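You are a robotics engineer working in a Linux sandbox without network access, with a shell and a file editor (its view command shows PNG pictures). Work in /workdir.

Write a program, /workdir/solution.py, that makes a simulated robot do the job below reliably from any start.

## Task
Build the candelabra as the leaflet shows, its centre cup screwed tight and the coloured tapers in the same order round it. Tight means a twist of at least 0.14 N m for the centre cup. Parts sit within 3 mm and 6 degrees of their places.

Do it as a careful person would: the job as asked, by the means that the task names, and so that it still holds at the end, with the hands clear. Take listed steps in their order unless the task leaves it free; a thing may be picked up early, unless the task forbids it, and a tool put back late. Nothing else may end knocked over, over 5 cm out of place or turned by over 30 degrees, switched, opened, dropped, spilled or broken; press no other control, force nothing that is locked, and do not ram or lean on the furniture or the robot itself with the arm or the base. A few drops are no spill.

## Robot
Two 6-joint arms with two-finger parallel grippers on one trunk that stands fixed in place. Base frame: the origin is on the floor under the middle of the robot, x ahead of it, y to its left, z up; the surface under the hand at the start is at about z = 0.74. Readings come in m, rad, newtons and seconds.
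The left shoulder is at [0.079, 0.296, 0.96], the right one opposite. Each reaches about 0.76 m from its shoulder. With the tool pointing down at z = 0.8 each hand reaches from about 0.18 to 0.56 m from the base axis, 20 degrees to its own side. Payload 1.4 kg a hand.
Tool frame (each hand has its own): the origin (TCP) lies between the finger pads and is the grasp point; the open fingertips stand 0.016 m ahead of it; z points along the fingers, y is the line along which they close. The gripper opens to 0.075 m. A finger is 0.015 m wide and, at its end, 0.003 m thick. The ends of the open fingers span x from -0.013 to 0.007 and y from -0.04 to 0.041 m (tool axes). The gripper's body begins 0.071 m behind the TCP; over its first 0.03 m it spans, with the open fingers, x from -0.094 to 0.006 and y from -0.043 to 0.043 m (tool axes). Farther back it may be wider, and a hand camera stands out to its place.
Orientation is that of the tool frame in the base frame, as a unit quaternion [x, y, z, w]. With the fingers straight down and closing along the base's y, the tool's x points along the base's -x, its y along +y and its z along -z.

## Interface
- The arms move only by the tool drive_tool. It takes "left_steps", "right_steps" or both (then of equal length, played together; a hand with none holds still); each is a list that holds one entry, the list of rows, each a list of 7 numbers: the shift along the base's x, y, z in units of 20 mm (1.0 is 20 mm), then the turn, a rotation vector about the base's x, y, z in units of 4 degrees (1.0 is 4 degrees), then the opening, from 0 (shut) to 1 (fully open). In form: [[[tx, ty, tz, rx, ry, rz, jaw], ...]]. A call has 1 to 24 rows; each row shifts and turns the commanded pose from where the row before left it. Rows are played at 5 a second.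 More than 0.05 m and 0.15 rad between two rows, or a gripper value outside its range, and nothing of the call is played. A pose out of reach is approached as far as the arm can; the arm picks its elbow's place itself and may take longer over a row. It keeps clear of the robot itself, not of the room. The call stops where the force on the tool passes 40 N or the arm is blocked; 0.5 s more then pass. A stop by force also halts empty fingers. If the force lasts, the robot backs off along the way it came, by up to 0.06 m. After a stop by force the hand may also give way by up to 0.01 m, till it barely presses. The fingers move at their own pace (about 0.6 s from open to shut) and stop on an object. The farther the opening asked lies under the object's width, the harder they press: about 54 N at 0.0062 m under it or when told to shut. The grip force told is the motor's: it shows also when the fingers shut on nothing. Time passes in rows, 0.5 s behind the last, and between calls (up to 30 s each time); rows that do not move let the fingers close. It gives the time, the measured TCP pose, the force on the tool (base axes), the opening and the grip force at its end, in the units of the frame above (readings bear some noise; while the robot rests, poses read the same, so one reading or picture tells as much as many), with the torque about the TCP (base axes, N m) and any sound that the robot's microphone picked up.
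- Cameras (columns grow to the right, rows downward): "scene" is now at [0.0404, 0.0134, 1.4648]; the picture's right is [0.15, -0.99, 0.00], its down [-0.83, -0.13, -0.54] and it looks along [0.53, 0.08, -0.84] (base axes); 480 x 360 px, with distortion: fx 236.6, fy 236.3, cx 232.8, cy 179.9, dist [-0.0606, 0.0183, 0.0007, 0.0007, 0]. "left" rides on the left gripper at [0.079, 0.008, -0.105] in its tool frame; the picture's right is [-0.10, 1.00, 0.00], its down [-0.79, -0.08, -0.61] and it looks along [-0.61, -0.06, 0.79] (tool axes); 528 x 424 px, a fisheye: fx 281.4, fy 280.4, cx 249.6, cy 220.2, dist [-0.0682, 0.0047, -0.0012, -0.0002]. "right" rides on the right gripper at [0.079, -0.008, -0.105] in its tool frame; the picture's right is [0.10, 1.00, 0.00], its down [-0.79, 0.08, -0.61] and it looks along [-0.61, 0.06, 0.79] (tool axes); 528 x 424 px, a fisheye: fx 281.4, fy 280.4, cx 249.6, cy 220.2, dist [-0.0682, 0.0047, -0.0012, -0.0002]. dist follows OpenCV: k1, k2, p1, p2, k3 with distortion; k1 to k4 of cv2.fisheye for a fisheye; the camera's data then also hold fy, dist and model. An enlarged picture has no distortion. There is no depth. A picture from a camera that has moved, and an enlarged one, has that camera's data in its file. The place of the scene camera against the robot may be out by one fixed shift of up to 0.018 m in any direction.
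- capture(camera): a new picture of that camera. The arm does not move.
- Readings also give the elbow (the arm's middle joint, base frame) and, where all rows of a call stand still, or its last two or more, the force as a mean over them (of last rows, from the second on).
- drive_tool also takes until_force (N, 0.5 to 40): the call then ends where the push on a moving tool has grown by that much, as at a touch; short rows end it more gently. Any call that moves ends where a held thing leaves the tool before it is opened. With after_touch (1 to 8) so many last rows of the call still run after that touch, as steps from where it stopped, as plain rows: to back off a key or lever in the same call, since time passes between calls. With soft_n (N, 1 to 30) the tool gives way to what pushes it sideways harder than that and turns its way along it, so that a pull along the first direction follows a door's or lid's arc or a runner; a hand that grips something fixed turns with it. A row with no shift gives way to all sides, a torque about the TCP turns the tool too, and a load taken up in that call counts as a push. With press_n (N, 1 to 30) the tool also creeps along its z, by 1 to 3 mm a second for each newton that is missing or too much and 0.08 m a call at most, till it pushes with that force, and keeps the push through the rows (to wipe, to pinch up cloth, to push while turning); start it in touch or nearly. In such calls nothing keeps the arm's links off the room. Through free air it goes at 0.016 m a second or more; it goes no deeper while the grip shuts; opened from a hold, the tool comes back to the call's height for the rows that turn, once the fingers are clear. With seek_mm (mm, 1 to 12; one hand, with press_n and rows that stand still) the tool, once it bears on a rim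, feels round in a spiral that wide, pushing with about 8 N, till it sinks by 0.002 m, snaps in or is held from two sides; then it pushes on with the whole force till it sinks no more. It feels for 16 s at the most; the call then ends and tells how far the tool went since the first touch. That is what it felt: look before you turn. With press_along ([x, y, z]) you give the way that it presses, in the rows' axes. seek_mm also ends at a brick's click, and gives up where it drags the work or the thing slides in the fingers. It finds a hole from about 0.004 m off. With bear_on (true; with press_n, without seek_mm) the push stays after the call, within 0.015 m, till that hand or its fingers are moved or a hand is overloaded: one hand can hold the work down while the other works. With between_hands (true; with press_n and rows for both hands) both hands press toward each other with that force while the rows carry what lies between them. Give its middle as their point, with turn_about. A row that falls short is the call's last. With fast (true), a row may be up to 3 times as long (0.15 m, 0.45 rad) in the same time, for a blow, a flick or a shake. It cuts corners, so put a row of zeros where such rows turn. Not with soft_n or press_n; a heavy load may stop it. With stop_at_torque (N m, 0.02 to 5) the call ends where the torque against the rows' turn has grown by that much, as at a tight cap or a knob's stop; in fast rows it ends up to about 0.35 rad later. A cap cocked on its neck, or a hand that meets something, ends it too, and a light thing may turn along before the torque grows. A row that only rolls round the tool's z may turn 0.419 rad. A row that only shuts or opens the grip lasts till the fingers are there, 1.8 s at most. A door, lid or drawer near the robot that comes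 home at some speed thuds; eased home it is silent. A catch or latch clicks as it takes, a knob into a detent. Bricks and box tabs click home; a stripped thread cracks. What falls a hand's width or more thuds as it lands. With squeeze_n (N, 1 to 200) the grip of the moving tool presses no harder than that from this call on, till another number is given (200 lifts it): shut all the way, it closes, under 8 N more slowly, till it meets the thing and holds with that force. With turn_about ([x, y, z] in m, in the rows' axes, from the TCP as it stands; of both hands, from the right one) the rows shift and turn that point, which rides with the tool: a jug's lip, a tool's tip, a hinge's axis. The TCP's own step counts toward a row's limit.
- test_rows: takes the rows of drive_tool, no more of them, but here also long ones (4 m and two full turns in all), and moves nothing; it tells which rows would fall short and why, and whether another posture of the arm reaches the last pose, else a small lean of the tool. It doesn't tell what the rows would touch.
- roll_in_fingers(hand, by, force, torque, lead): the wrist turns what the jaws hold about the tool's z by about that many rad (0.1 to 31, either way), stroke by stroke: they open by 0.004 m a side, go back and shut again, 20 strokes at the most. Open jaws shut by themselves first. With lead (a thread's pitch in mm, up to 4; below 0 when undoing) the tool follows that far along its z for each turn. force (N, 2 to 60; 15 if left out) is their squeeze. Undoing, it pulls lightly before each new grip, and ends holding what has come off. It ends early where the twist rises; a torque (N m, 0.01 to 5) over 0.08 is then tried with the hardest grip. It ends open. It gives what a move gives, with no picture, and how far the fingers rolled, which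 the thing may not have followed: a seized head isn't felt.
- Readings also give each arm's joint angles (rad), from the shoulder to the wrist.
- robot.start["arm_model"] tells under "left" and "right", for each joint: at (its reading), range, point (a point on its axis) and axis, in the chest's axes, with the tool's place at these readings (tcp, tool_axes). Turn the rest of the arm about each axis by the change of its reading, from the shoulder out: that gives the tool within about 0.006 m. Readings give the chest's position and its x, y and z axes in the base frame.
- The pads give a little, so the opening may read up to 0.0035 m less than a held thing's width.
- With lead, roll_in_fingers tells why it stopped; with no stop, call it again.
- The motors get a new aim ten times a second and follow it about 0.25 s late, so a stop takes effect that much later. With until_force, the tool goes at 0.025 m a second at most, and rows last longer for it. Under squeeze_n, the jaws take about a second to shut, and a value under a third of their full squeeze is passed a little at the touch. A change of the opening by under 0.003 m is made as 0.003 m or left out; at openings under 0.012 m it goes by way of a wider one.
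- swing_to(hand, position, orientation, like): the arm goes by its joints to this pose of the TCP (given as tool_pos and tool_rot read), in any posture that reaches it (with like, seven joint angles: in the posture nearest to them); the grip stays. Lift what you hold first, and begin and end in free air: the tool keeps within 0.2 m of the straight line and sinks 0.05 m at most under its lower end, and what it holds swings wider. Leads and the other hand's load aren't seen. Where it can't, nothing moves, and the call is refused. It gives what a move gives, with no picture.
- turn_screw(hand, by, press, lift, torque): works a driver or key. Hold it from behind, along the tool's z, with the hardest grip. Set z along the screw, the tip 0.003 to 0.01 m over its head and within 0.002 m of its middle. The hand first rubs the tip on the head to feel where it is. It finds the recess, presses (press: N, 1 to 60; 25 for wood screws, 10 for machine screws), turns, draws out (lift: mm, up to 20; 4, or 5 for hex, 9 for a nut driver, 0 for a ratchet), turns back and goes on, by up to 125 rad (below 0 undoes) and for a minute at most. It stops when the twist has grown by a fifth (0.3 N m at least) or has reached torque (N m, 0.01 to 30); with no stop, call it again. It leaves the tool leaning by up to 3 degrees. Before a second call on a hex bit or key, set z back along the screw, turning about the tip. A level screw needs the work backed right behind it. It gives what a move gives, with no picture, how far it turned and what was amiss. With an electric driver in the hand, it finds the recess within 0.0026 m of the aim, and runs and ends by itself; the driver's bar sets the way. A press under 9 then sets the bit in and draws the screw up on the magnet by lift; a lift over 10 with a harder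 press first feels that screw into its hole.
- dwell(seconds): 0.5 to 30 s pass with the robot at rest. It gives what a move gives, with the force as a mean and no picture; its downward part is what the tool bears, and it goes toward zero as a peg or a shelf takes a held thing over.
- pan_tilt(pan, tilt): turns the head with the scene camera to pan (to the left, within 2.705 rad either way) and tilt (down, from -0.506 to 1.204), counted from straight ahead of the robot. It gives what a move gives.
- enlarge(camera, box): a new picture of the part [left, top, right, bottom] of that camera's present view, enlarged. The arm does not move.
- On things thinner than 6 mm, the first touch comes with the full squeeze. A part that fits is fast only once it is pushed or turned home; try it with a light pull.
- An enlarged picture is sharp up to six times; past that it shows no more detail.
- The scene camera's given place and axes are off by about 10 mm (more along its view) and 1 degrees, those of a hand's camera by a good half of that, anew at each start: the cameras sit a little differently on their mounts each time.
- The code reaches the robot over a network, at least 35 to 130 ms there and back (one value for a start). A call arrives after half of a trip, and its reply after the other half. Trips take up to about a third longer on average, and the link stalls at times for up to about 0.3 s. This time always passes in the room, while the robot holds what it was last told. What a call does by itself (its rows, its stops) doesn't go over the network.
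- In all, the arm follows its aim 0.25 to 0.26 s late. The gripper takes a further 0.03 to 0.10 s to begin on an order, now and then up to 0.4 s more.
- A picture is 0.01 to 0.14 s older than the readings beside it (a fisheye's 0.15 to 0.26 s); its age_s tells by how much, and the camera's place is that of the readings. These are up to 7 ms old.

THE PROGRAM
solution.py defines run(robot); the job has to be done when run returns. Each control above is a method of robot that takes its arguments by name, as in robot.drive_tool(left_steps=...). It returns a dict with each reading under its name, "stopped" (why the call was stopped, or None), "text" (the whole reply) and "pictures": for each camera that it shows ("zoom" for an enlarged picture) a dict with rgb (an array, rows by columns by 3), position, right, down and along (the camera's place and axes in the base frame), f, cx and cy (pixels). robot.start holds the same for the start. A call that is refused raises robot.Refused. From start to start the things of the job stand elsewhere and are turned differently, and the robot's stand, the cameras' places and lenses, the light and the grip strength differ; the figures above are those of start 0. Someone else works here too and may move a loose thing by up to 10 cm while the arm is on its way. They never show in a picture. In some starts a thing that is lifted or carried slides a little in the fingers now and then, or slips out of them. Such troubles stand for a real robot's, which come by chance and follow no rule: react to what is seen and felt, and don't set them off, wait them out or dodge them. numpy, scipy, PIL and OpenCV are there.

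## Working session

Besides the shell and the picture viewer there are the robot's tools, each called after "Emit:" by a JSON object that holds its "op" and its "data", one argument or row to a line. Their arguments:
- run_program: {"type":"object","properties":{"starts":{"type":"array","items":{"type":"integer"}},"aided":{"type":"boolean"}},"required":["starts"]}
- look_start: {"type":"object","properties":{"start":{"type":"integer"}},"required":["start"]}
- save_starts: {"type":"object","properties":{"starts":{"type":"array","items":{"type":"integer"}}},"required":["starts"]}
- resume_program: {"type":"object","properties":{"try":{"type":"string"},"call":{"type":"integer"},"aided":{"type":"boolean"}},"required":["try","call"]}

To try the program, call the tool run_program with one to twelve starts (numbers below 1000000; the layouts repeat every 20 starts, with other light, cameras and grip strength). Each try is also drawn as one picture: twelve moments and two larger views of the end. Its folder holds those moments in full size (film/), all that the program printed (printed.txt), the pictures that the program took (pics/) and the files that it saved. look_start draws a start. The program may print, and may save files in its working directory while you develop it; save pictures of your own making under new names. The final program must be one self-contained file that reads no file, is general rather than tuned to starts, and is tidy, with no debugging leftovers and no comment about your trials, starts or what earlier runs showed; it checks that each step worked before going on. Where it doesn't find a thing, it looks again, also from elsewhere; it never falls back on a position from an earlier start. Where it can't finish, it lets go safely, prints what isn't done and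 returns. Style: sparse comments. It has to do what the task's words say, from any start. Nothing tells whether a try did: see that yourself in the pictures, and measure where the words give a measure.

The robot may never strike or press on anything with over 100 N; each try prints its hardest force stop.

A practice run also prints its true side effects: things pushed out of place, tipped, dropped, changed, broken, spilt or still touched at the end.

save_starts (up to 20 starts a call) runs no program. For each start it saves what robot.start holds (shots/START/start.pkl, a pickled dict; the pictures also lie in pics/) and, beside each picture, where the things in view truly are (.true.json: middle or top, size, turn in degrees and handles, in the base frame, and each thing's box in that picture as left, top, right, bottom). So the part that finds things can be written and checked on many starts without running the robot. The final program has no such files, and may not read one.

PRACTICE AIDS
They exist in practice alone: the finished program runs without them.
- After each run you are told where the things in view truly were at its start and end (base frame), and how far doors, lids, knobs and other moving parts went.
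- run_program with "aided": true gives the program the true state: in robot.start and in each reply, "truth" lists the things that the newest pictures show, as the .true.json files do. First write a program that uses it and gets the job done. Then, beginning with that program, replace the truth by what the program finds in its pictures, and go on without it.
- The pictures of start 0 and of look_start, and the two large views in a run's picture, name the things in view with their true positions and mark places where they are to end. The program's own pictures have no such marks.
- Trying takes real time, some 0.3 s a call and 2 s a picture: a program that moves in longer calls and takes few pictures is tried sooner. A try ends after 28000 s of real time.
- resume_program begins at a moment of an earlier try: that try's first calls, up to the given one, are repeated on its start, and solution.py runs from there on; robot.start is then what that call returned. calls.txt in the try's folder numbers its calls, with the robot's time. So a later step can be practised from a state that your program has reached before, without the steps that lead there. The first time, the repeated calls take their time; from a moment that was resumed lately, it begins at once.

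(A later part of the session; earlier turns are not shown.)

```bash
cd /workdir && cat src/85_work.py
```

```text
# ---------------------------------------------------------------- what one hand does

SEATED = spread(0.5, 2.5)
JUST_PUT = spread(np.array([0.5, 0.5, 2.5]), 3)
GRASP_SLACK, ENTRY_SLACK = spread(np.array([1.8, 1.8, 1.2]), 2.5), spread(np.array([0.7, 0.7, 2]), 1.3)
TIGHT = 0.35  # N m as read, of which the wrist's friction may be 0.15


def root_of(body):
    return root_of(body.on) if body.on else body


def grip_doubt(seat, slip=1):
    """How a part may have moved in the fingers, in its own axes: mostly it swivels between the pads."""
    lever = np.eye(6)
    lever[:3, 3:] = -skew(seat[:3, 3] - PAD)
    lever = np.kron(np.eye(2), seat[:3, :3].T) @ lever
    return lever @ np.diag(spread(1.2 * np.array([slip, 1, slip]), np.array([1.5, 3, 1.5]) * slip) ** 2) @ lever.T


class Worker:
    """Fetches parts and puts them in, guided by the hand's camera."""

    def __init__(self, hand, room, planner):
        self.hand, self.room, self.planner, self.grip = hand, room, planner, None
        self.home = self.aloft(1.1)

    def aloft(self, outward):
        yaw = outward if self.hand.side == "left" else -outward
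        return pose(tool_axes(yaw, 0), self.hand.chain.base + 0.24 * heading(yaw) + UP)

    def calibrate(self):
        for outward in (0, 0.4, -0.3, 0.8):
            self.hand.follow([self.hand.solve(self.aloft(outward))[0]], still=1)
            if self.hand.calibrate():
                return
        raise Failed(f"the {self.hand.side} camera does not show the fingers")

    def travel(self, goal):
        self.hand.follow(self.planner.route(self.hand, goal), still=1)

    def parked(self):
        return norm(self.hand.body.p - self.home[:3, 3]) < 0.04

    def park(self):
        if not self.parked():
            self.travel(self.home)

    def look(self, target, point=None, twice=False):
        """Corrects the poses of the hand, of what it holds, and of a target and its neighbours."""
        hand = self.hand
        wanted = [target] + [hand.held] * (hand.held not in (None, target))
        framed = [b.point(b.shape.hull) for b in (wanted if point is None else wanted[1:])]
        point = target.middle() if point is None else point
        framed = np.vstack([point, point + 0.04 * np.eye(3), point - 0.04 * np.eye(3)] + framed)
        pictures = [hand.picture(framed, 25)] + ([self.room.picture(framed)] if twice else [])
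        lost = self.locate(pictures, wanted, point, 1) and self.locate(pictures, wanted, point, 4)
        if lost:
            raise Failed(f"the {lost.name} is not where it was expected")

    def locate(self, pictures, wanted, point, widen):
        """Fits the bodies round a point to the pictures; returns one of the wanted ones if it was not found."""
        hand, room, target, picture = self.hand, self.room, wanted[0], pictures[0]
        seen = [b for b in room.boards + room.parts if in_sight(picture, b)]
        near = sorted(seen, key=lambda b: norm(b.middle() - point) - b.shape.radius)[:7]
        shown = list(dict.fromkeys(wanted + near))
        roots = {root_of(b) for b in shown}
        tied = [b for b in room.boards + room.parts if root_of(b) in roots]
        ties = {b: Tie(b, b.doubt, b.on, b.seat) for b in tied} | {hand.body: hand.tie()}
        if root_of(target) in room.parts:
            ties[root_of(target)].weight /= widen ** 2
        fit = Fit([picture], shown, list(ties.values()), room.boards + room.parts + [hand.body])
        before = {b: b.T for b in ties}
        reach = np.clip(3 * fit.slack(picture, target, target.middle()), 16, 130)
        standing = [b for b in shown if b is not hand.held]
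        rigid = Fit([picture], standing, [ties[b] for b in (hand.body, hand.held) if b], fit.others)
        rigid.seek(picture, standing, reach, 4).refine((3, 2), 200)
        if hand.held:
            ties[hand.held].T = self.find_held(picture, fit.others)
        if target is not hand.held and target.match < 0.6:
            fit.seek(picture, [target], min(reach, 40 * widen), 2)
        fit.refine((3, 2, 1.2, 0.8))
        lost = next((b for b in wanted if not self.found(fit, b)), None)
        if not lost and len(pictures) > 1:
            fit = self.from_above(fit, pictures[1], wanted)
        for body, T in before.items():
            if lost or body in room.parts and not body.on and body.seat is None and body is not target:
                body.T = T
        if not lost:
            at = fit.slot[hand.body]
            hand.learn(fit.covariance[at, at])
            for body in tied:
                if body.name == "foot" and not body.on:
                    body.seat, body.doubt = levelled(body.T, TABLE), FLAT
        return lost

    def found(self, fit, body):
        """A part of the candelabra or on a board that hardly shows is vouched for by the others there."""
        if fit.sought[body] < 70 and root_of(body).name in ("foot", "board"):
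            return sum(fit.found[b] for b in fit.shown if root_of(b) is root_of(body)) > 12
        return body.match > 0.42 and fit.found[body] > 25

    def find_held(self, picture, others):
        """Fits the held part, and returns the seat to expect it in: a new one if it has slid in the fingers."""
        hand, part = self.hand, self.hand.held
        fit = Fit([picture], [part], [Tie(part, part.doubt, hand.body, part.seat)], others)
        evidence = fit.seek(picture, [part], 24, 2).evidence(part)
        kept, match = part.T, part.match
        if match < 0.67:
            pad, axes = hand.body.point(PAD), hand.T[:3, :3]
            turns = [rot(swivel * DEG * axes[:, 1]) @ rot(spin * DEG * kept[:3, :3] @ self.grip.axis)
                     for swivel in (-24, -12, 0, 12, 24) for spin in ((0,) if self.grip.round else (-12, 0, 12))]
            poses = [shifted(turned_about(hand.T @ part.seat, pad, R), slide * MM * axes[:, 2]) for R in turns for slide in (0, 9)]
            fit = Fit([picture], [part], [Tie(part, grip_doubt(part.seat, 5), hand.body, part.seat)], others)
            if fit.ransack(part, poses, 30) > 1.15 * evidence + 8 and part.match > 0.5:
                return inv(hand.T) @ part.T
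        part.T, part.match = kept, match
        return part.seat

    def from_above(self, fit, picture, wanted):
        """Adds the scene camera's picture to a fit, which settles the depth along the hand camera's view."""
        picture.carrier = Body("head", None, self.room.head.T)
        tie = Tie(picture.carrier, spread(8, 0.6))
        above = Fit([picture], fit.shown, [tie], fit.others)
        above.seek(picture, [b for b in fit.shown if root_of(b) is root_of(wanted[0])], 50).refine((3, 2, 1.5), 200)
        if above.match < 0.35:
            return fit
        return Fit(fit.pictures + [picture], fit.shown, fit.ties + [tie], fit.others).refine((3, 2, 1.5, 1, 0.8))

    def scan(self, name, point):
        """Looks round a point for a lost part, and tells whether it is there."""
        room, hand = self.room, self.hand
        picture = hand.picture(point[None], 200)
        known = [body for body in room.boards + room.parts if in_sight(picture, body)]
        Fit([picture], known, [hand.tie()], [hand.body]).seek(picture, known, 50, 4).refine((3, 2), 200)
        survey = Survey(room, picture)
        survey.table &= ~grown(covered(picture, [b for b in known if b in room.parts] + room.fixtures[:1] + [hand.body]), 13)
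        survey.hunt({name: (SHAPES[name], 1)})
        hand.update()
        for body in survey.found:
            body.doubt = 2 * LYING
            room.parts.append(body)
        return bool(survey.found)

    def take(self, part, hold, kind=None):
        hand, kind = self.hand, kind or KINDS[part.name]
        hand.jaw = kind.opening / 0.075
        with self.planner.attempt(part.T @ hold):
            self.travel(backed(part.T @ hold, Planner.STANDOFF))
            self.look(part)
            hand.line(backed(part.T @ hold, 28 * MM))
            self.look(part)
            self.grasp(part, hold, kind)

    def grasp(self, part, hold, kind):
        hand, self.grip = self.hand, kind
        hand.settle(part.T @ hold, PAD, GRASP_SLACK, 3)
        hand.open_to(0, kind.squeeze)
        if not kind.fits(hand.width):
            hand.open_to(kind.opening)
            raise Failed(f"the fingers did not close on the {part.name}")
        seat = inv(hand.T) @ part.T
        middle, axis = apply(seat, apply(hold, PAD)), seat[:3, :3] @ kind.axis
        seat = shifted(turned_about(seat, middle, align(axis, axis * (1, 0, 1))), -middle[1] * EY)
        hand.held, part.on, part.seat, part.doubt = part, hand.body, seat, grip_doubt(seat)
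        hand.update()

    def lift(self):
        hand = self.hand
        goal = shifted(hand.T, Planner.RISE * UP)
        for _ in range(2):
            if goal[2, 3] - hand.T[2, 3] > 8 * MM:
                hand.line(goal, 0.008)

    def let_go(self, doubt, on=None, seat=None):
        hand, part = self.hand, self.hand.held
        hand.relax()
        hand.held, part.on, part.seat, part.doubt = None, on, seat, doubt
        hand.open_to(self.grip.opening)

    def draw_back(self):
        hand = self.hand
        poses = np.array([backed(hand.T, by * MM) for by in range(5, 56, 5)])
        hand.through(poses[:max(4, np.cumprod(hand.solve(poses)[1] > 0.02).sum())])

    def slide_foot(self, foot, hold, goal):
        """Slides the foot by its hub, pulling upward a little so that its friction does not tip it."""
        self.take(foot, hold)
        way = between(foot.T, goal)
        poses = [shifted(nudged(foot.T, way * share), 12 * MM * UP) for share in np.linspace(0, 1, 16)]
        try:
            self.hand.through(np.array(poses + [goal]) @ inv(foot.seat), 0.012, False)
        finally:
            self.let_go(FLAT * (3, 3, 1, 1, 1, 3))
            foot.seat = levelled(foot.T, TABLE)
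            self.room.move(foot, foot.seat)
        self.draw_back()
        self.look(foot)

    def lay_down(self, T):
        """Lays the held part on the ground, and leaves it to the next survey to find how it has come to rest."""
        hand, part = self.hand, self.hand.held
        self.travel(shifted(T, Planner.HOVER * UP) @ inv(part.seat))
        with contextlib.suppress(Failed):
            self.look(part)
        hand.line(shifted(T, -3 * MM * UP) @ inv(part.seat), 0.005, False)
        self.let_go(LYING)
        self.draw_back()

    def recover(self):
        """After trouble: forgets a part that has left the fingers, and gets clear of things."""
        hand, part = self.hand, self.hand.held
        if part and not self.grip.fits(hand.width):
            self.room.parts.remove(part)
            self.let_go(None)
        if self.parked() or self.planner.clearance(hand, hand.q[None])[0][0] > 15 * MM:
            return
        if hand.held:
            self.lift()
        else:
            self.draw_back()

    def sees_tip(self):
        return self.planner.in_view(self.hand, self.grip, inv(self.hand.held.seat)[None])[0] > 0

    def place_for(self, empty):
        """The best of the empty places for the part in the hand, if it is still held well enough for any."""
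        part = self.hand.held
        try:
            self.look(part)
        except Failed:
            return None
        holds = (SPINS if self.grip.round else SPINS[:1]) @ inv(part.seat)
        rated = [(self.planner.to_put(self.hand, part, place.T, holds).max(), place) for place in empty
                 if place.name == part.name and self.grip is KINDS[part.name] and self.sees_tip()]
        score, place = max(rated, key=lambda pair: pair[0], default=(0, None))
        return place if score > 0.1 else None

    def spin_for(self, place):
        """How the held part is best turned about its axis, if it is round."""
        hand, part = self.hand, self.hand.held
        spins = SPINS if self.grip.round else SPINS[:1]
        scores = self.planner.to_put(hand, part, place.T, spins @ inv(part.seat))
        if not scores.any():
            raise Failed(f"the {part.name} can't be put in as it is held")
        return spins[np.argmax(scores * (1 + 0.3 * (np.roll(scores, 1) + np.roll(scores, -1))))]

    def gauge(self, place, spin):
        """Looks, and tells how far aside of its place the held part's tip is, how high, and how it leans."""
        part, tip = self.hand.held, self.grip.tip
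        self.look(place.on, place.T[:3, 3], True)
        away = apply(inv(place.T @ spin), part.point(tip)) - tip
        return norm(away[:2]), away[2], norm(between(place.T @ spin, part.T)[3:])

    def lower(self, place, spin, height, free=True):
        """Takes the held part to a height over its place."""
        hand, part = self.hand, self.hand.held
        goal, tip = shifted(place.T @ spin, height * UP) @ inv(part.seat), apply(part.seat, self.grip.tip)
        if free:
            hand.settle(goal, tip, ENTRY_SLACK, 3)
        else:
            hand.nudge(goal, tip, ENTRY_SLACK * (1, 1, 0.5, 1, 1, 1), False)
        return self.gauge(place, spin)

    def wiggle(self, place, spin, heights, radius, rock):
        """Presses the held part down, circling so that it finds its hole, or rocking so that it does not bind."""
        goal, poses = place.T @ spin, []
        for share in np.linspace(0, 1, 31)[1:]:
            swing = min(share / (0.7 if radius > MM else 0.15), 1, (1 - share) / 0.1)
            way = swing * heading(5 * math.pi * share)
            T = shifted(goal, np.interp(share, (0, 0.7), heights) * UP + radius * way)
            poses.append(turned_about(T, goal[:3, 3], rot(rock * (way - 0.5 * swing * goal[:3, 1]))))
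        self.hand.through(np.array(poses) @ inv(self.hand.held.seat), 0.5 * max(radius, rock / 4), False)
        return self.gauge(place, spin)

    def enter(self, place, spin):
        """Starts the held part in its place; returns how high it still is."""
        kind, part = self.grip, self.hand.held
        for radius in (3 * MM, 4 * MM, 5 * MM):
            # A taper's end is easily taken for the rim of its cup, so the last clear look at it is trusted.
            part.doubt = grip_doubt(part.seat, 0.3 if kind is TAPER_KIND else 1)
            for _ in range(3):
                aside, _, lean = self.lower(place, spin, kind.entry + 4 * MM)
                if aside < 1.2 * MM and lean < 2 * DEG:
                    break
            part.doubt = grip_doubt(part.seat)
            if aside > 5 * MM or not self.sees_tip():
                break
            height = self.lower(place, spin, kind.entry - 7 * MM, False)[1]
            if height > kind.entry - 2.2 * MM:
                height = self.wiggle(place, spin, [kind.entry - 6 * MM] * 2, radius, 0)[1]
            if height < kind.entry - 2.2 * MM:
                return height
        raise Failed(f"the {part.name} does not go in")

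    def put_in(self, place, spin):
        kind = self.grip
        self.travel(shifted(place.T @ spin, (kind.entry + Planner.HOVER) * UP) @ inv(self.hand.held.seat))
        self.look(place.on, place.T[:3, 3])
        height = self.enter(place, spin)
        for extra, rock in ((4, 2), (6, 3), (9, 3.5), (12, 4)):
            goal = kind.rest - extra * MM
            if height < kind.rest + 1.2 * MM:
                break
            if not kind.round:
                height = self.wiggle(place, spin, (height - 3 * MM, goal), 0, rock * DEG)[1]
            elif extra < 6:
                height = self.lower(place, spin, goal, False)[1]
            else:
                height = self.wiggle(place, spin, (height - 3 * MM, max(goal, height - 7 * MM)), 2 * MM, 0)[1]

    def mount(self, place):
        """Puts the held part in; if it does not sit right then, it stays a loose part."""
        part, spin = self.hand.held, self.spin_for(place)
        seat = shifted(place.seat @ spin, self.grip.rest * UP)
        with self.planner.attempt(place.T @ spin @ inv(part.seat)):
            self.put_in(place, spin)
        self.let_go(JUST_PUT, place.on, seat)
        self.draw_back()
        self.look(part, None, True)
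        off = between(place.on.T @ seat, part.T)
        if math.hypot(*off[:2], max(off[2], 0)) < 2.8 * MM and norm(off[3:5]) < 5 * DEG:
            place.part, part.doubt = part, SEATED
        else:
            part.seat = inv(place.on.T) @ part.T

    def circle(self, foot, T, angle, step=0.035, free=False, **options):
        """Takes the hand from a pose round the foot's axis, as along the thread."""
        angles = np.linspace(0, angle, int(abs(angle) / 0.15) + 2)[1:]
        poses = [shifted(turned_about(T, foot.p, rot(a * UP)), a / (2 * math.pi) * PITCH * MM * UP) for a in angles]
        self.hand.through(poses, step, free, **options)

    def twist(self, foot, angle, step=0.035, **options):
        """Turns the held cup clockwise on its stud, bearing down a little."""
        cup = self.hand.held
        upright = shifted(turned_about(cup.T, cup.p, align(cup.T[:3, 2], UP)), (foot.p - cup.p) * (1, 1, 0) - 2 * MM * UP)
        self.circle(foot, upright @ inv(cup.seat), -angle, step, **options)

    def wind(self, place, span):
        """Turns the held cup; tells whether that has made it tight."""
        hand, cup, foot = self.hand, self.hand.held, place.on
        count = math.ceil(span / (75 * DEG))
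        for _ in range(count):
            try:
                self.twist(foot, span / count, 0.035 if (cup.p - place.T[:3, 3])[2] > 0.7 * MM else 0.011, stop_at_torque=0.2)
                met = hand.reading("torque")[2] > 0.25
            except Stopped:
                met = True
            foot.doubt = FLAT * (1, 1, 1, 1, 1, 4)
            self.look(foot, place.T[:3, 3])
            if met:
                for lead in (2, 2, 3, 3, 4, 5, 6):
                    self.twist(foot, lead * DEG)
                    if hand.reading("torque")[2] > TIGHT:
                        return True
                return False
        return False

    def stroke(self, place, span, hold):
        """Grips the cup, winds it, and goes back with open fingers unless it is tight."""
        hand, cup, foot = self.hand, place.part, place.on
        facing = levelled(cup.T, 0)[:3, :3]
        self.look(cup)
        self.grasp(cup, hold, CUP_KIND)
        try:
            tight = self.wind(place, span)
        finally:
            self.let_go(JUST_PUT, foot, inv(foot.T) @ pose(facing, (*foot.p[:2], cup.p[2])))
            cup.T = foot.T @ cup.seat
        if not tight:
            start = shifted(cup.T @ hold, 3 * MM * UP)
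            turned = wrap(bearing(start[:3, 1]) - bearing(hand.T[:3, 1]) - span / 2) + span / 2
            self.circle(foot, turned_about(start, foot.p, rot(-turned * UP)), turned, free=True)
        return tight

    def screw(self, place):
        hand, cup = self.hand, place.part
        span, hold = self.planner.stroke(hand, cup)
        hand.jaw = CUP_KIND.opening / 0.075
        with self.planner.attempt(cup.T @ hold):
            self.travel(backed(cup.T @ hold, 22 * MM))
            tight = any(self.stroke(place, span, hold) for _ in range(int(7 * 2 * math.pi / span) + 3))
            self.draw_back()
            if not tight or (cup.p - place.T[:3, 3])[2] > 1.8 * MM:
                raise Failed("the centre cup does not screw down")
        cup.seat, cup.doubt = shifted(cup.seat, place.seat[:3, 3] - cup.seat[:3, 3]), SEATED
```

```bash
cd /workdir && cat src/90_job.py src/60_room.py
```

```text
# ---------------------------------------------------------------- the job

class Job:
    GAZES = (0.1, 0.95), (0.3, 0.88), (-0.1, 1.02)
    EASY, PATIENCE = 0.35, 14

    def __init__(self, robot):
        self.link = Link(robot)
        self.room = Room(self.link)
        self.planner = Planner(self.room, [Hand(self.link, side) for side in HANDS])
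        self.workers = [Worker(hand, self.room, self.planner) for hand in self.planner.hands]
        self.foot = Body("foot", FOOT, pose(None, TABLE * UP))
        base = Place("foot")
        base.part = self.foot
        self.arms = [Place("arm", base, socket_pose(k)) for k in range(5)]
        self.centre = Place("centre cup", base, raised(CUP_SEAT))
        self.dishes = [Place("dish", arm, raised(ARM_CUP_TOP - CUP_WALL, ARM_LENGTH)) for arm in self.arms]
        self.dishes.append(Place("dish", self.centre, raised(CENTRE_CUP_TOP - CUP_WALL)))
        self.white = Place("white", self.centre, raised(CENTRE_CUP_TOP - CUP_DEPTH))
        self.tapers = [Place(None, arm, raised(ARM_CUP_TOP - CUP_DEPTH, ARM_LENGTH)) for arm in self.arms]
        self.stages = [self.arms, [self.centre], self.dishes, [self.white], self.tapers]
        self.places = [place for stage in self.stages for place in stage]
        self.tight, self.fresh, self.slides = False, False, 0

    def members(self):
        return [place.part for place in self.places if place.part]

    def read_leaflet(self, card):
        for along, up in ((0.06, 0.05), (0.06, 0.08), (0.03, 0.04), (0.1, 0.06), (0.01, 0.07)):
            order = read_order(self.room.picture(card.point([(0.015, along, up)])))
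            if order:
                # The sockets count counter-clockwise.
                for place, name in zip(self.tapers, order[::-1]):
                    place.name = name
                return
        raise Failed("the leaflet can't be read")

    def survey(self, gaze):
        """Finds everything anew with the scene camera."""
        room = self.room
        for worker in self.workers:
            worker.recover()
            worker.park()
        room.turn_head(*gaze)
        held = [worker.hand.held for worker in self.workers if worker.hand.held]
        survey = Survey(room, room.mosaic())
        survey.boards()
        card = survey.leaflet()
        if not self.tapers[0].name:
            self.read_leaflet(card)
        survey.candelabra(self.foot, self.members())
        for place in self.places:
            place.part = place.part if place.part in survey.found else None
        self.tight &= bool(self.centre.part)
        for body in held:
            survey.add(body)
        survey.racked_arms()
        survey.stood_tapers()
        survey.hunt({"arm": (ARM, 5), "centre cup": (CENTRE_CUP, 1)})
        survey.hunt({"dish": (DISH, 6)})
        for name, shape in TAPERS.items():
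            survey.hunt({name: (shape, 1)})
        room.parts, room.fixtures = survey.found, [card] + survey.clutter()
        self.fresh = True

    def search(self, name):
        """Looks over the table with the hands' cameras for a part that the scene camera does not show."""
        for x, y in ((0.55, 0.1), (0.55, -0.2), (0.3, -0.2), (0.3, 0.1), (0.3, 0.4), (0.55, 0.4)):
            worker, point = self.workers[y < 0], np.array([x, y, TABLE])
            T = self.planner.lookout(worker.hand, point)
            if T is not None:
                self.use(worker).travel(T)
                if worker.scan(name, point):
                    return True
        return False

    def slides_clear(self, goal):
        """Whether the foot, with its arms, can slide and turn to a pose."""
        room, foot, riders = self.room, self.foot, self.room.assembly(self.foot)
        rim = np.array([(*(0.075 * heading(a))[:2], z) for a in np.arange(0, 6.3, 0.15) for z in (0.006, 0.02)])
        way = [nudged(foot.T, between(foot.T, goal) * share) for share in np.linspace(0.15, 1, 20)]
        groups = [rim] + [apply(body.seat, KINDS[body.name].skin) for body in riders if body.on is foot]
        things, ground = room.gaps(way, groups, self.planner.obstacles(*riders))
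        return room.inside(goal[:3, 3]) > 0.09 and things.min() > 0.012 and ground.min() > 0.003

    def foot_spot(self):
        """Where both hands reach all round the foot, and how much better that is than where it stands."""
        foot, riders = self.foot, self.room.assembly(self.foot)
        others = np.array([b.middle()[:2] for b in self.room.parts if b not in riders] + [(9, 9)])

        def cost(spot):
            crowding = max(0, 0.19 - np.linalg.norm(others - spot, axis=1).min())
            return spot[0] + 0.7 * abs(spot[1] - 0.06) + 25 * crowding ** 2 + crowding

        for spot in sorted(itertools.product(np.arange(0.3, 0.5, 0.01), np.arange(-0.04, 0.17, 0.01)), key=cost):
            if cost(spot) < cost(foot.p[:2]) and self.slides_clear(pose(foot.T[:3, :3], (*spot, TABLE))):
                return np.array([*spot, TABLE]), cost(foot.p[:2]) - cost(spot)
        return foot.p, 0

    def place_scores(self, loose, empty):
        return np.max([self.planner.moves(hand, loose, empty)[0] for hand in self.planner.hands], (0, 1))

    def move_foot(self, loose, empty):
        """Slides and turns the foot if it stands badly or an empty socket is hard to reach; tells whether it did."""
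        planner, foot, start = self.planner, self.foot, self.foot.T
        spot, gain = self.foot_spot()
        now, astray = self.place_scores(loose, empty), gain > (0.05 if self.members() else 0.025) * (1 + 2 * self.slides)
        if now.min() > self.EASY and not astray:
            return False
        takes = np.array([planner.to_take(worker.hand, foot) * FOOT_KIND.merit for worker in self.workers])
        options = [(0 if astray else np.minimum(now, 0.55).sum() + 0.1 * (1 + self.slides), None)]
        for turn in range(-144, 145, 18) if self.members() else range(-24, 37, 12):
            goal = pose(rot(turn * DEG * UP) @ start[:3, :3], spot)
            if not self.slides_clear(goal):
                continue
            way = np.array([nudged(start, between(start, goal) * share) for share in (0.25, 0.5, 0.75)])
            self.room.move(foot, goal)
            grips = np.sqrt(takes * [planner.to_put(hand, foot, goal, FOOT_KIND.holds)
                                     * (hand.solve(way[:, None, None] @ FOOT_KIND.holds)[1].min(0) > 0.08) for hand in planner.hands])
            if grips.max() > 0.15:
                value = np.minimum(self.place_scores(loose, empty), 0.55).sum() - 0.15 * (1 - grips.max()) - 3e-4 * abs(turn)
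                best = np.unravel_index(grips.argmax(), grips.shape)
                options.append((value + astray, (self.workers[best[0]], FOOT_KIND.holds[best[1:]], goal)))
            self.room.move(foot, start)
        choice = max(options, key=lambda option: option[0])[1]
        self.slides = self.slides + 1 if choice else 0
        if choice:
            self.use(choice[0]).slide_foot(foot, *choice[1:])
        return bool(choice)

    def turn_order(self, loose):
        """The order of the tapers may begin at any arm: picks the beginning that suits the hands best."""
        names = [place.name for place in self.tapers]
        orders = [names[k:] + names[:k] for k in range(5)]
        scores = [self.place_scores(loose, [Place(name, p.base, p.seat) for name, p in zip(order, self.tapers)]) for order in orders]
        for place, name in zip(self.tapers, orders[np.log(np.array(scores) + 0.01).sum(1).argmax()]):
            place.name = name

    def use(self, worker):
        for other in self.workers:
            if other is not worker:
                other.park()
        return worker

    def loose_for(self, empty):
        """The parts for some places; one that sits crooked on the candelabra comes first."""
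        loose = [b for b in self.room.parts if b.name in [place.name for place in empty] and b not in self.members()]
        if loose:
            return [b for b in loose if root_of(b) is self.foot] or loose
        if self.fresh and self.search(empty[0].name):
            return self.loose_for(empty)
        raise Failed(f"no {empty[0].name} was found")

    def next_move(self, loose, empty):
        """Picks a worker, a part, its hold and its place: awkward parts and far places first."""
        options = [self.planner.moves(worker.hand, loose, empty) for worker in self.workers]
        scores = np.array([scores * (0.8 if worker.parked() else 1) for worker, (scores, _) in zip(self.workers, options)])
        moves = []
        best = scores.max(0)
        for i, j in [*zip(*linear_sum_assignment(-np.log(best + 1e-3))), np.unravel_index(best.argmax(), best.shape)]:
            k = scores[:, i, j].argmax()
            worker, score = self.workers[k], scores[k, i, j]
            urge = 1 + (tilt_of(loose[i].T) > 20 * DEG) + norm((empty[j].T[:3, 3] - worker.hand.chain.base)[:2])
            urge += 10 * max(0, 0.2 - norm((loose[i].middle() - self.foot.p)[:2]))
            if score > 0.04:
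                moves.append((urge * (score > 0.8 * self.EASY) + 0.01 * score, worker, loose[i], options[k][1][i, j], empty[j]))
        return max(moves, key=lambda move: move[0])[1:] if moves else None

    def shift_loose(self, loose, empty):
        """Lays an awkward part down where it can be taken well."""
        options = []
        for worker, part in itertools.product(self.workers, loose):
            for kind in [KINDS[part.name]] + MAKESHIFTS.get(part.name, []):
                merits = self.planner.to_take(worker.hand, part, kind).ravel()
                best = np.argsort(-merits)[:min(12, np.count_nonzero(merits))]
                if len(best):
                    holds = kind.holds.reshape(-1, 4, 4)[best]
                    options.append((*self.planner.new_rest(worker.hand, part, kind, holds, merits[best], empty), worker, part, kind))
        score, hold, T, worker, part, kind = max(options, key=lambda option: option[0], default=[0] * 6)
        if not score:
            raise Failed(f"no hand can take the {loose[0].name}")
        self.use(worker).take(part, hold, kind)
        worker.lift()
        worker.lay_down(T)

    def put_aside(self, worker, empty):
        hand = worker.hand
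        T = self.planner.new_rest(hand, hand.held, worker.grip, inv(hand.held.seat)[None], 1, empty)[2]
        if T is None:
            raise Failed(f"there is no room to lay the {hand.held.name} down")
        self.use(worker).lay_down(T)

    def fill(self, empty):
        """Works toward filling one of the empty places; tells whether things have to be found anew after that."""
        worker = next((w for w in self.workers if w.hand.held), None)
        if worker:
            place = worker.place_for(empty)
            if not place:
                self.put_aside(worker, [place for place in empty if place.name == worker.hand.held.name])
                return True
        else:
            loose = self.loose_for(empty)
            if empty[0] in self.arms and self.move_foot(loose, empty):
                return False
            if empty == self.tapers:
                self.turn_order(loose)
            move = self.next_move(loose, empty)
            if not move:
                self.shift_loose(loose, empty)
                return True
            worker, part, hold, place = move
            self.use(worker).take(part, hold)
            worker.lift()
            worker.look(part)
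        self.use(worker).mount(place)
        return False

    def tighten(self):
        worker = max(self.workers, key=lambda w: self.planner.stroke(w.hand, self.centre.part)[0] * (0.7 if w.parked() else 1))
        self.use(worker).screw(self.centre)
        self.tight = True

    def step(self):
        """Does the next thing that the leaflet asks for; tells whether things have to be found anew after that."""
        for stage in self.stages:
            if stage is self.dishes and not self.tight:
                self.tighten()
                return False
            empty = [place for place in stage if not place.part]
            if empty:
                return self.fill(empty)
        return True

    def undone(self):
        return [f"{place.name or 'taper'} not in place" for place in self.places if not place.part] + ["centre cup not tight"] * (not self.tight)

    def run(self):
        """Goes on for as long as it gets further; each trouble is followed by a new look at everything."""
        uncalibrated, stale, least, idle = list(self.workers), True, len(self.undone()), 0
        while idle < self.PATIENCE:
            try:
                while uncalibrated:
                    uncalibrated[-1].calibrate()
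                    uncalibrated.pop()
                if stale:
                    self.survey(self.GAZES[idle // 3 % len(self.GAZES)])
                    if not self.undone():
                        print("The candelabra is built.")
                        return
                stale = self.step()
            except (Failed, np.linalg.LinAlgError, cv2.error) as trouble:
                print(f"Trouble: {trouble}.")
                stale = True
            left, self.fresh = len(self.undone()), False
            least, idle = min(least, left), 0 if left < least else idle + 1
        self.give_up()

    def give_up(self):
        for worker in self.workers:
            try:
                worker.recover()
                if worker.hand.held:
                    self.put_aside(worker, [])
                worker.park()
            except Failed as trouble:
                print(f"Trouble: {trouble}.")
        print("Not done:", ", ".join(self.undone()) or "the last check")


def run(robot):
    Job(robot).run()
# ---------------------------------------------------------------- the room

def solid_distance(points, half, radius):
    flat = np.abs(points[..., :2]) - half[:2]
    side = np.hypot(*np.moveaxis(np.maximum(flat, 0), -1, 0)) + np.minimum(flat.max(-1), 0) - radius
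    end = np.abs(points[..., 2]) - half[2]
    return np.hypot(np.maximum(side, 0), np.maximum(end, 0)) + np.minimum(np.maximum(side, end), 0)


class Room:
    """What stands on the table, and the scene camera."""

    WORK = np.array(list(itertools.product((0.19, 0.5, 0.84), (-0.56, 0.0, 0.66), (TABLE,))))

    def __init__(self, link):
        self.link = link
        self.boards, self.parts, self.fixtures, self.edge = [], [], [], None
        self.head, self.view = Body("head", None, Picture.stated_pose(link.readings["pictures"]["scene"])), None
        self.stated, self.gaze = self.head.T.copy(), None
        trunk = Shape().box((-200, -380, 0), (135, 380, 1050)).slab((-200, -380, 0), (135, 380, 1050)).done()
        self.trunk = Body("trunk", trunk, np.eye(4))

    def framed(self, data):
        return Picture(data, self.head, inv(self.stated) @ Picture.stated_pose(data))

    def turn_head(self, pan, tilt):
        if (pan, tilt) == self.gaze:
            return
        self.link.call("pan_tilt", pan=pan, tilt=tilt)
        data = self.link.call("capture", camera="scene")["pictures"]["scene"]
        self.head.T = self.head.T @ inv(self.stated) @ Picture.stated_pose(data)
        self.stated = Picture.stated_pose(data)
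        self.view, self.gaze = self.framed(data), (pan, tilt)
        self.link.gains["scene"] = colour_gain(data["rgb"])

    def picture(self, points):
        return self.framed(self.link.close_up("scene", self.view, points, 6, 1 / 6.5, 1))

    def mosaic(self, f=760.0):
        """One sharp picture of the whole work place, put together from enlarged ones."""
        view = self.view
        whole = np.array([view.width, view.height], float)
        pixels = np.clip(view.project(self.WORK), 0, whole)
        low, high, size = pixels.min(0), pixels.max(0), whole * view.f[0] / f * 1.05
        counts = np.ceil((high - low) / size * 1.03).astype(int)
        corners = itertools.product(*[np.linspace(a, b - s, n) for a, b, s, n in zip(low, high, size, counts)])
        tiles = [self.link.enlarge("scene", np.r_[corner, corner + size]) for corner in corners]
        spans = np.array([(np.array([(0, 0), t["rgb"].shape[1::-1]]) - (t["cx"], t["cy"])) * f / t["f"] for t in tiles])
        grid = spans.reshape(*counts, 2, 2)
        origin = np.array([grid[0, :, 0, 0].max(), grid[:, 0, 0, 1].max()]) + 2
        shape = int(grid[-1, :, 1, 0].min() - origin[0]) - 2, int(grid[:, -1, 1, 1].min() - origin[1]) - 2
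        total = np.zeros(shape[::-1] + (4,), np.float32)
        for tile, span in zip(tiles, spans):
            inside = np.pad(np.ones(np.array(tile["rgb"].shape[:2]) - 2, np.uint8), 1)
            weight = cv2.distanceTransform(inside, cv2.DIST_L1, 3)[..., None]
            M = np.c_[np.eye(2) * f / tile["f"], span[0] - origin]
            total += cv2.warpAffine(np.dstack([tile["rgb"] * weight, weight]), M, shape)
        rgb = total[..., :3] / np.maximum(total[..., 3:], 0.1)
        return self.framed({**tiles[0], "rgb": rgb.round().astype(np.uint8), "f": f, "cx": -origin[0], "cy": -origin[1]})

    def assembly(self, body):
        """A body and all that sits on it, each after its bearer."""
        return [body] + [part for other in self.parts if other.on is body for part in self.assembly(other)]

    def move(self, body, T):
        body.T = T
        for part in self.assembly(body)[1:]:
            part.T = part.on.T @ part.seat

    def ground(self, points, margin=0.0):
        """The height of the table or the board under each point."""
        height = np.full(points.shape[:-1], TABLE)
        for board in self.boards:
            inside = (np.abs(apply(inv(board.T), points)[..., :2]) < board.shape.half + margin).all(-1)
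            height[inside] = BOARD
        return height

    def lean_at(self, point):
        """How a dish leans that has its middle there: beside a board it rests on the board's edge."""
        for board in self.boards:
            local = apply(inv(board.T), point)[:2]
            out = board.T[:3, :2] @ (local - np.clip(local, -board.shape.half, board.shape.half))
            if 0.5 * MM < norm(out) < 24 * MM:
                return rot(np.cross(UP, unit(out)) * math.asin((BOARD - TABLE) / (norm(out) + 26 * MM)))
        return np.eye(3)

    def inside(self, point):
        """How far a point is from the table's edge, inward."""
        return cv2.pointPolygonTest(self.edge, (float(point[0]), float(point[1])), True)

    def gaps(self, poses, groups, bodies, most=30 * MM):
        """For points that ride on each pose: the least gap to the bodies, and that to the ground."""
        poses = np.asarray(poses).reshape(-1, 4, 4)
        solids = [(inv(body.T @ T), half, radius) for body in bodies for T, half, radius in body.shape.solids]
        things, ground = np.full(len(poses), most), np.full(len(poses), most)
        for group in groups:
            middle = (group.min(0) + group.max(0)) / 2
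            size = np.linalg.norm(group - middle, axis=1).max()
            centres = poses[:, :3, :3] @ middle + poses[:, :3, 3]
            low = np.flatnonzero(centres[:, 2] - size < BOARD + most)
            points = group @ poses[low, :3, :3].transpose(0, 2, 1) + poses[low, None, :3, 3]
            ground[low] = np.minimum(ground[low], (points[..., 2] - self.ground(points, 2 * MM)).min(1))
            for T, half, radius in solids:
                near = np.flatnonzero(solid_distance(apply(T, centres), half, radius) - size < things)
                if len(near):
                    local = T @ poses[near]
                    points = group @ local[:, :3, :3].transpose(0, 2, 1) + local[:, None, :3, 3]
                    things[near] = np.minimum(things[near], solid_distance(points, half, radius).min(1))
        return things, ground
```

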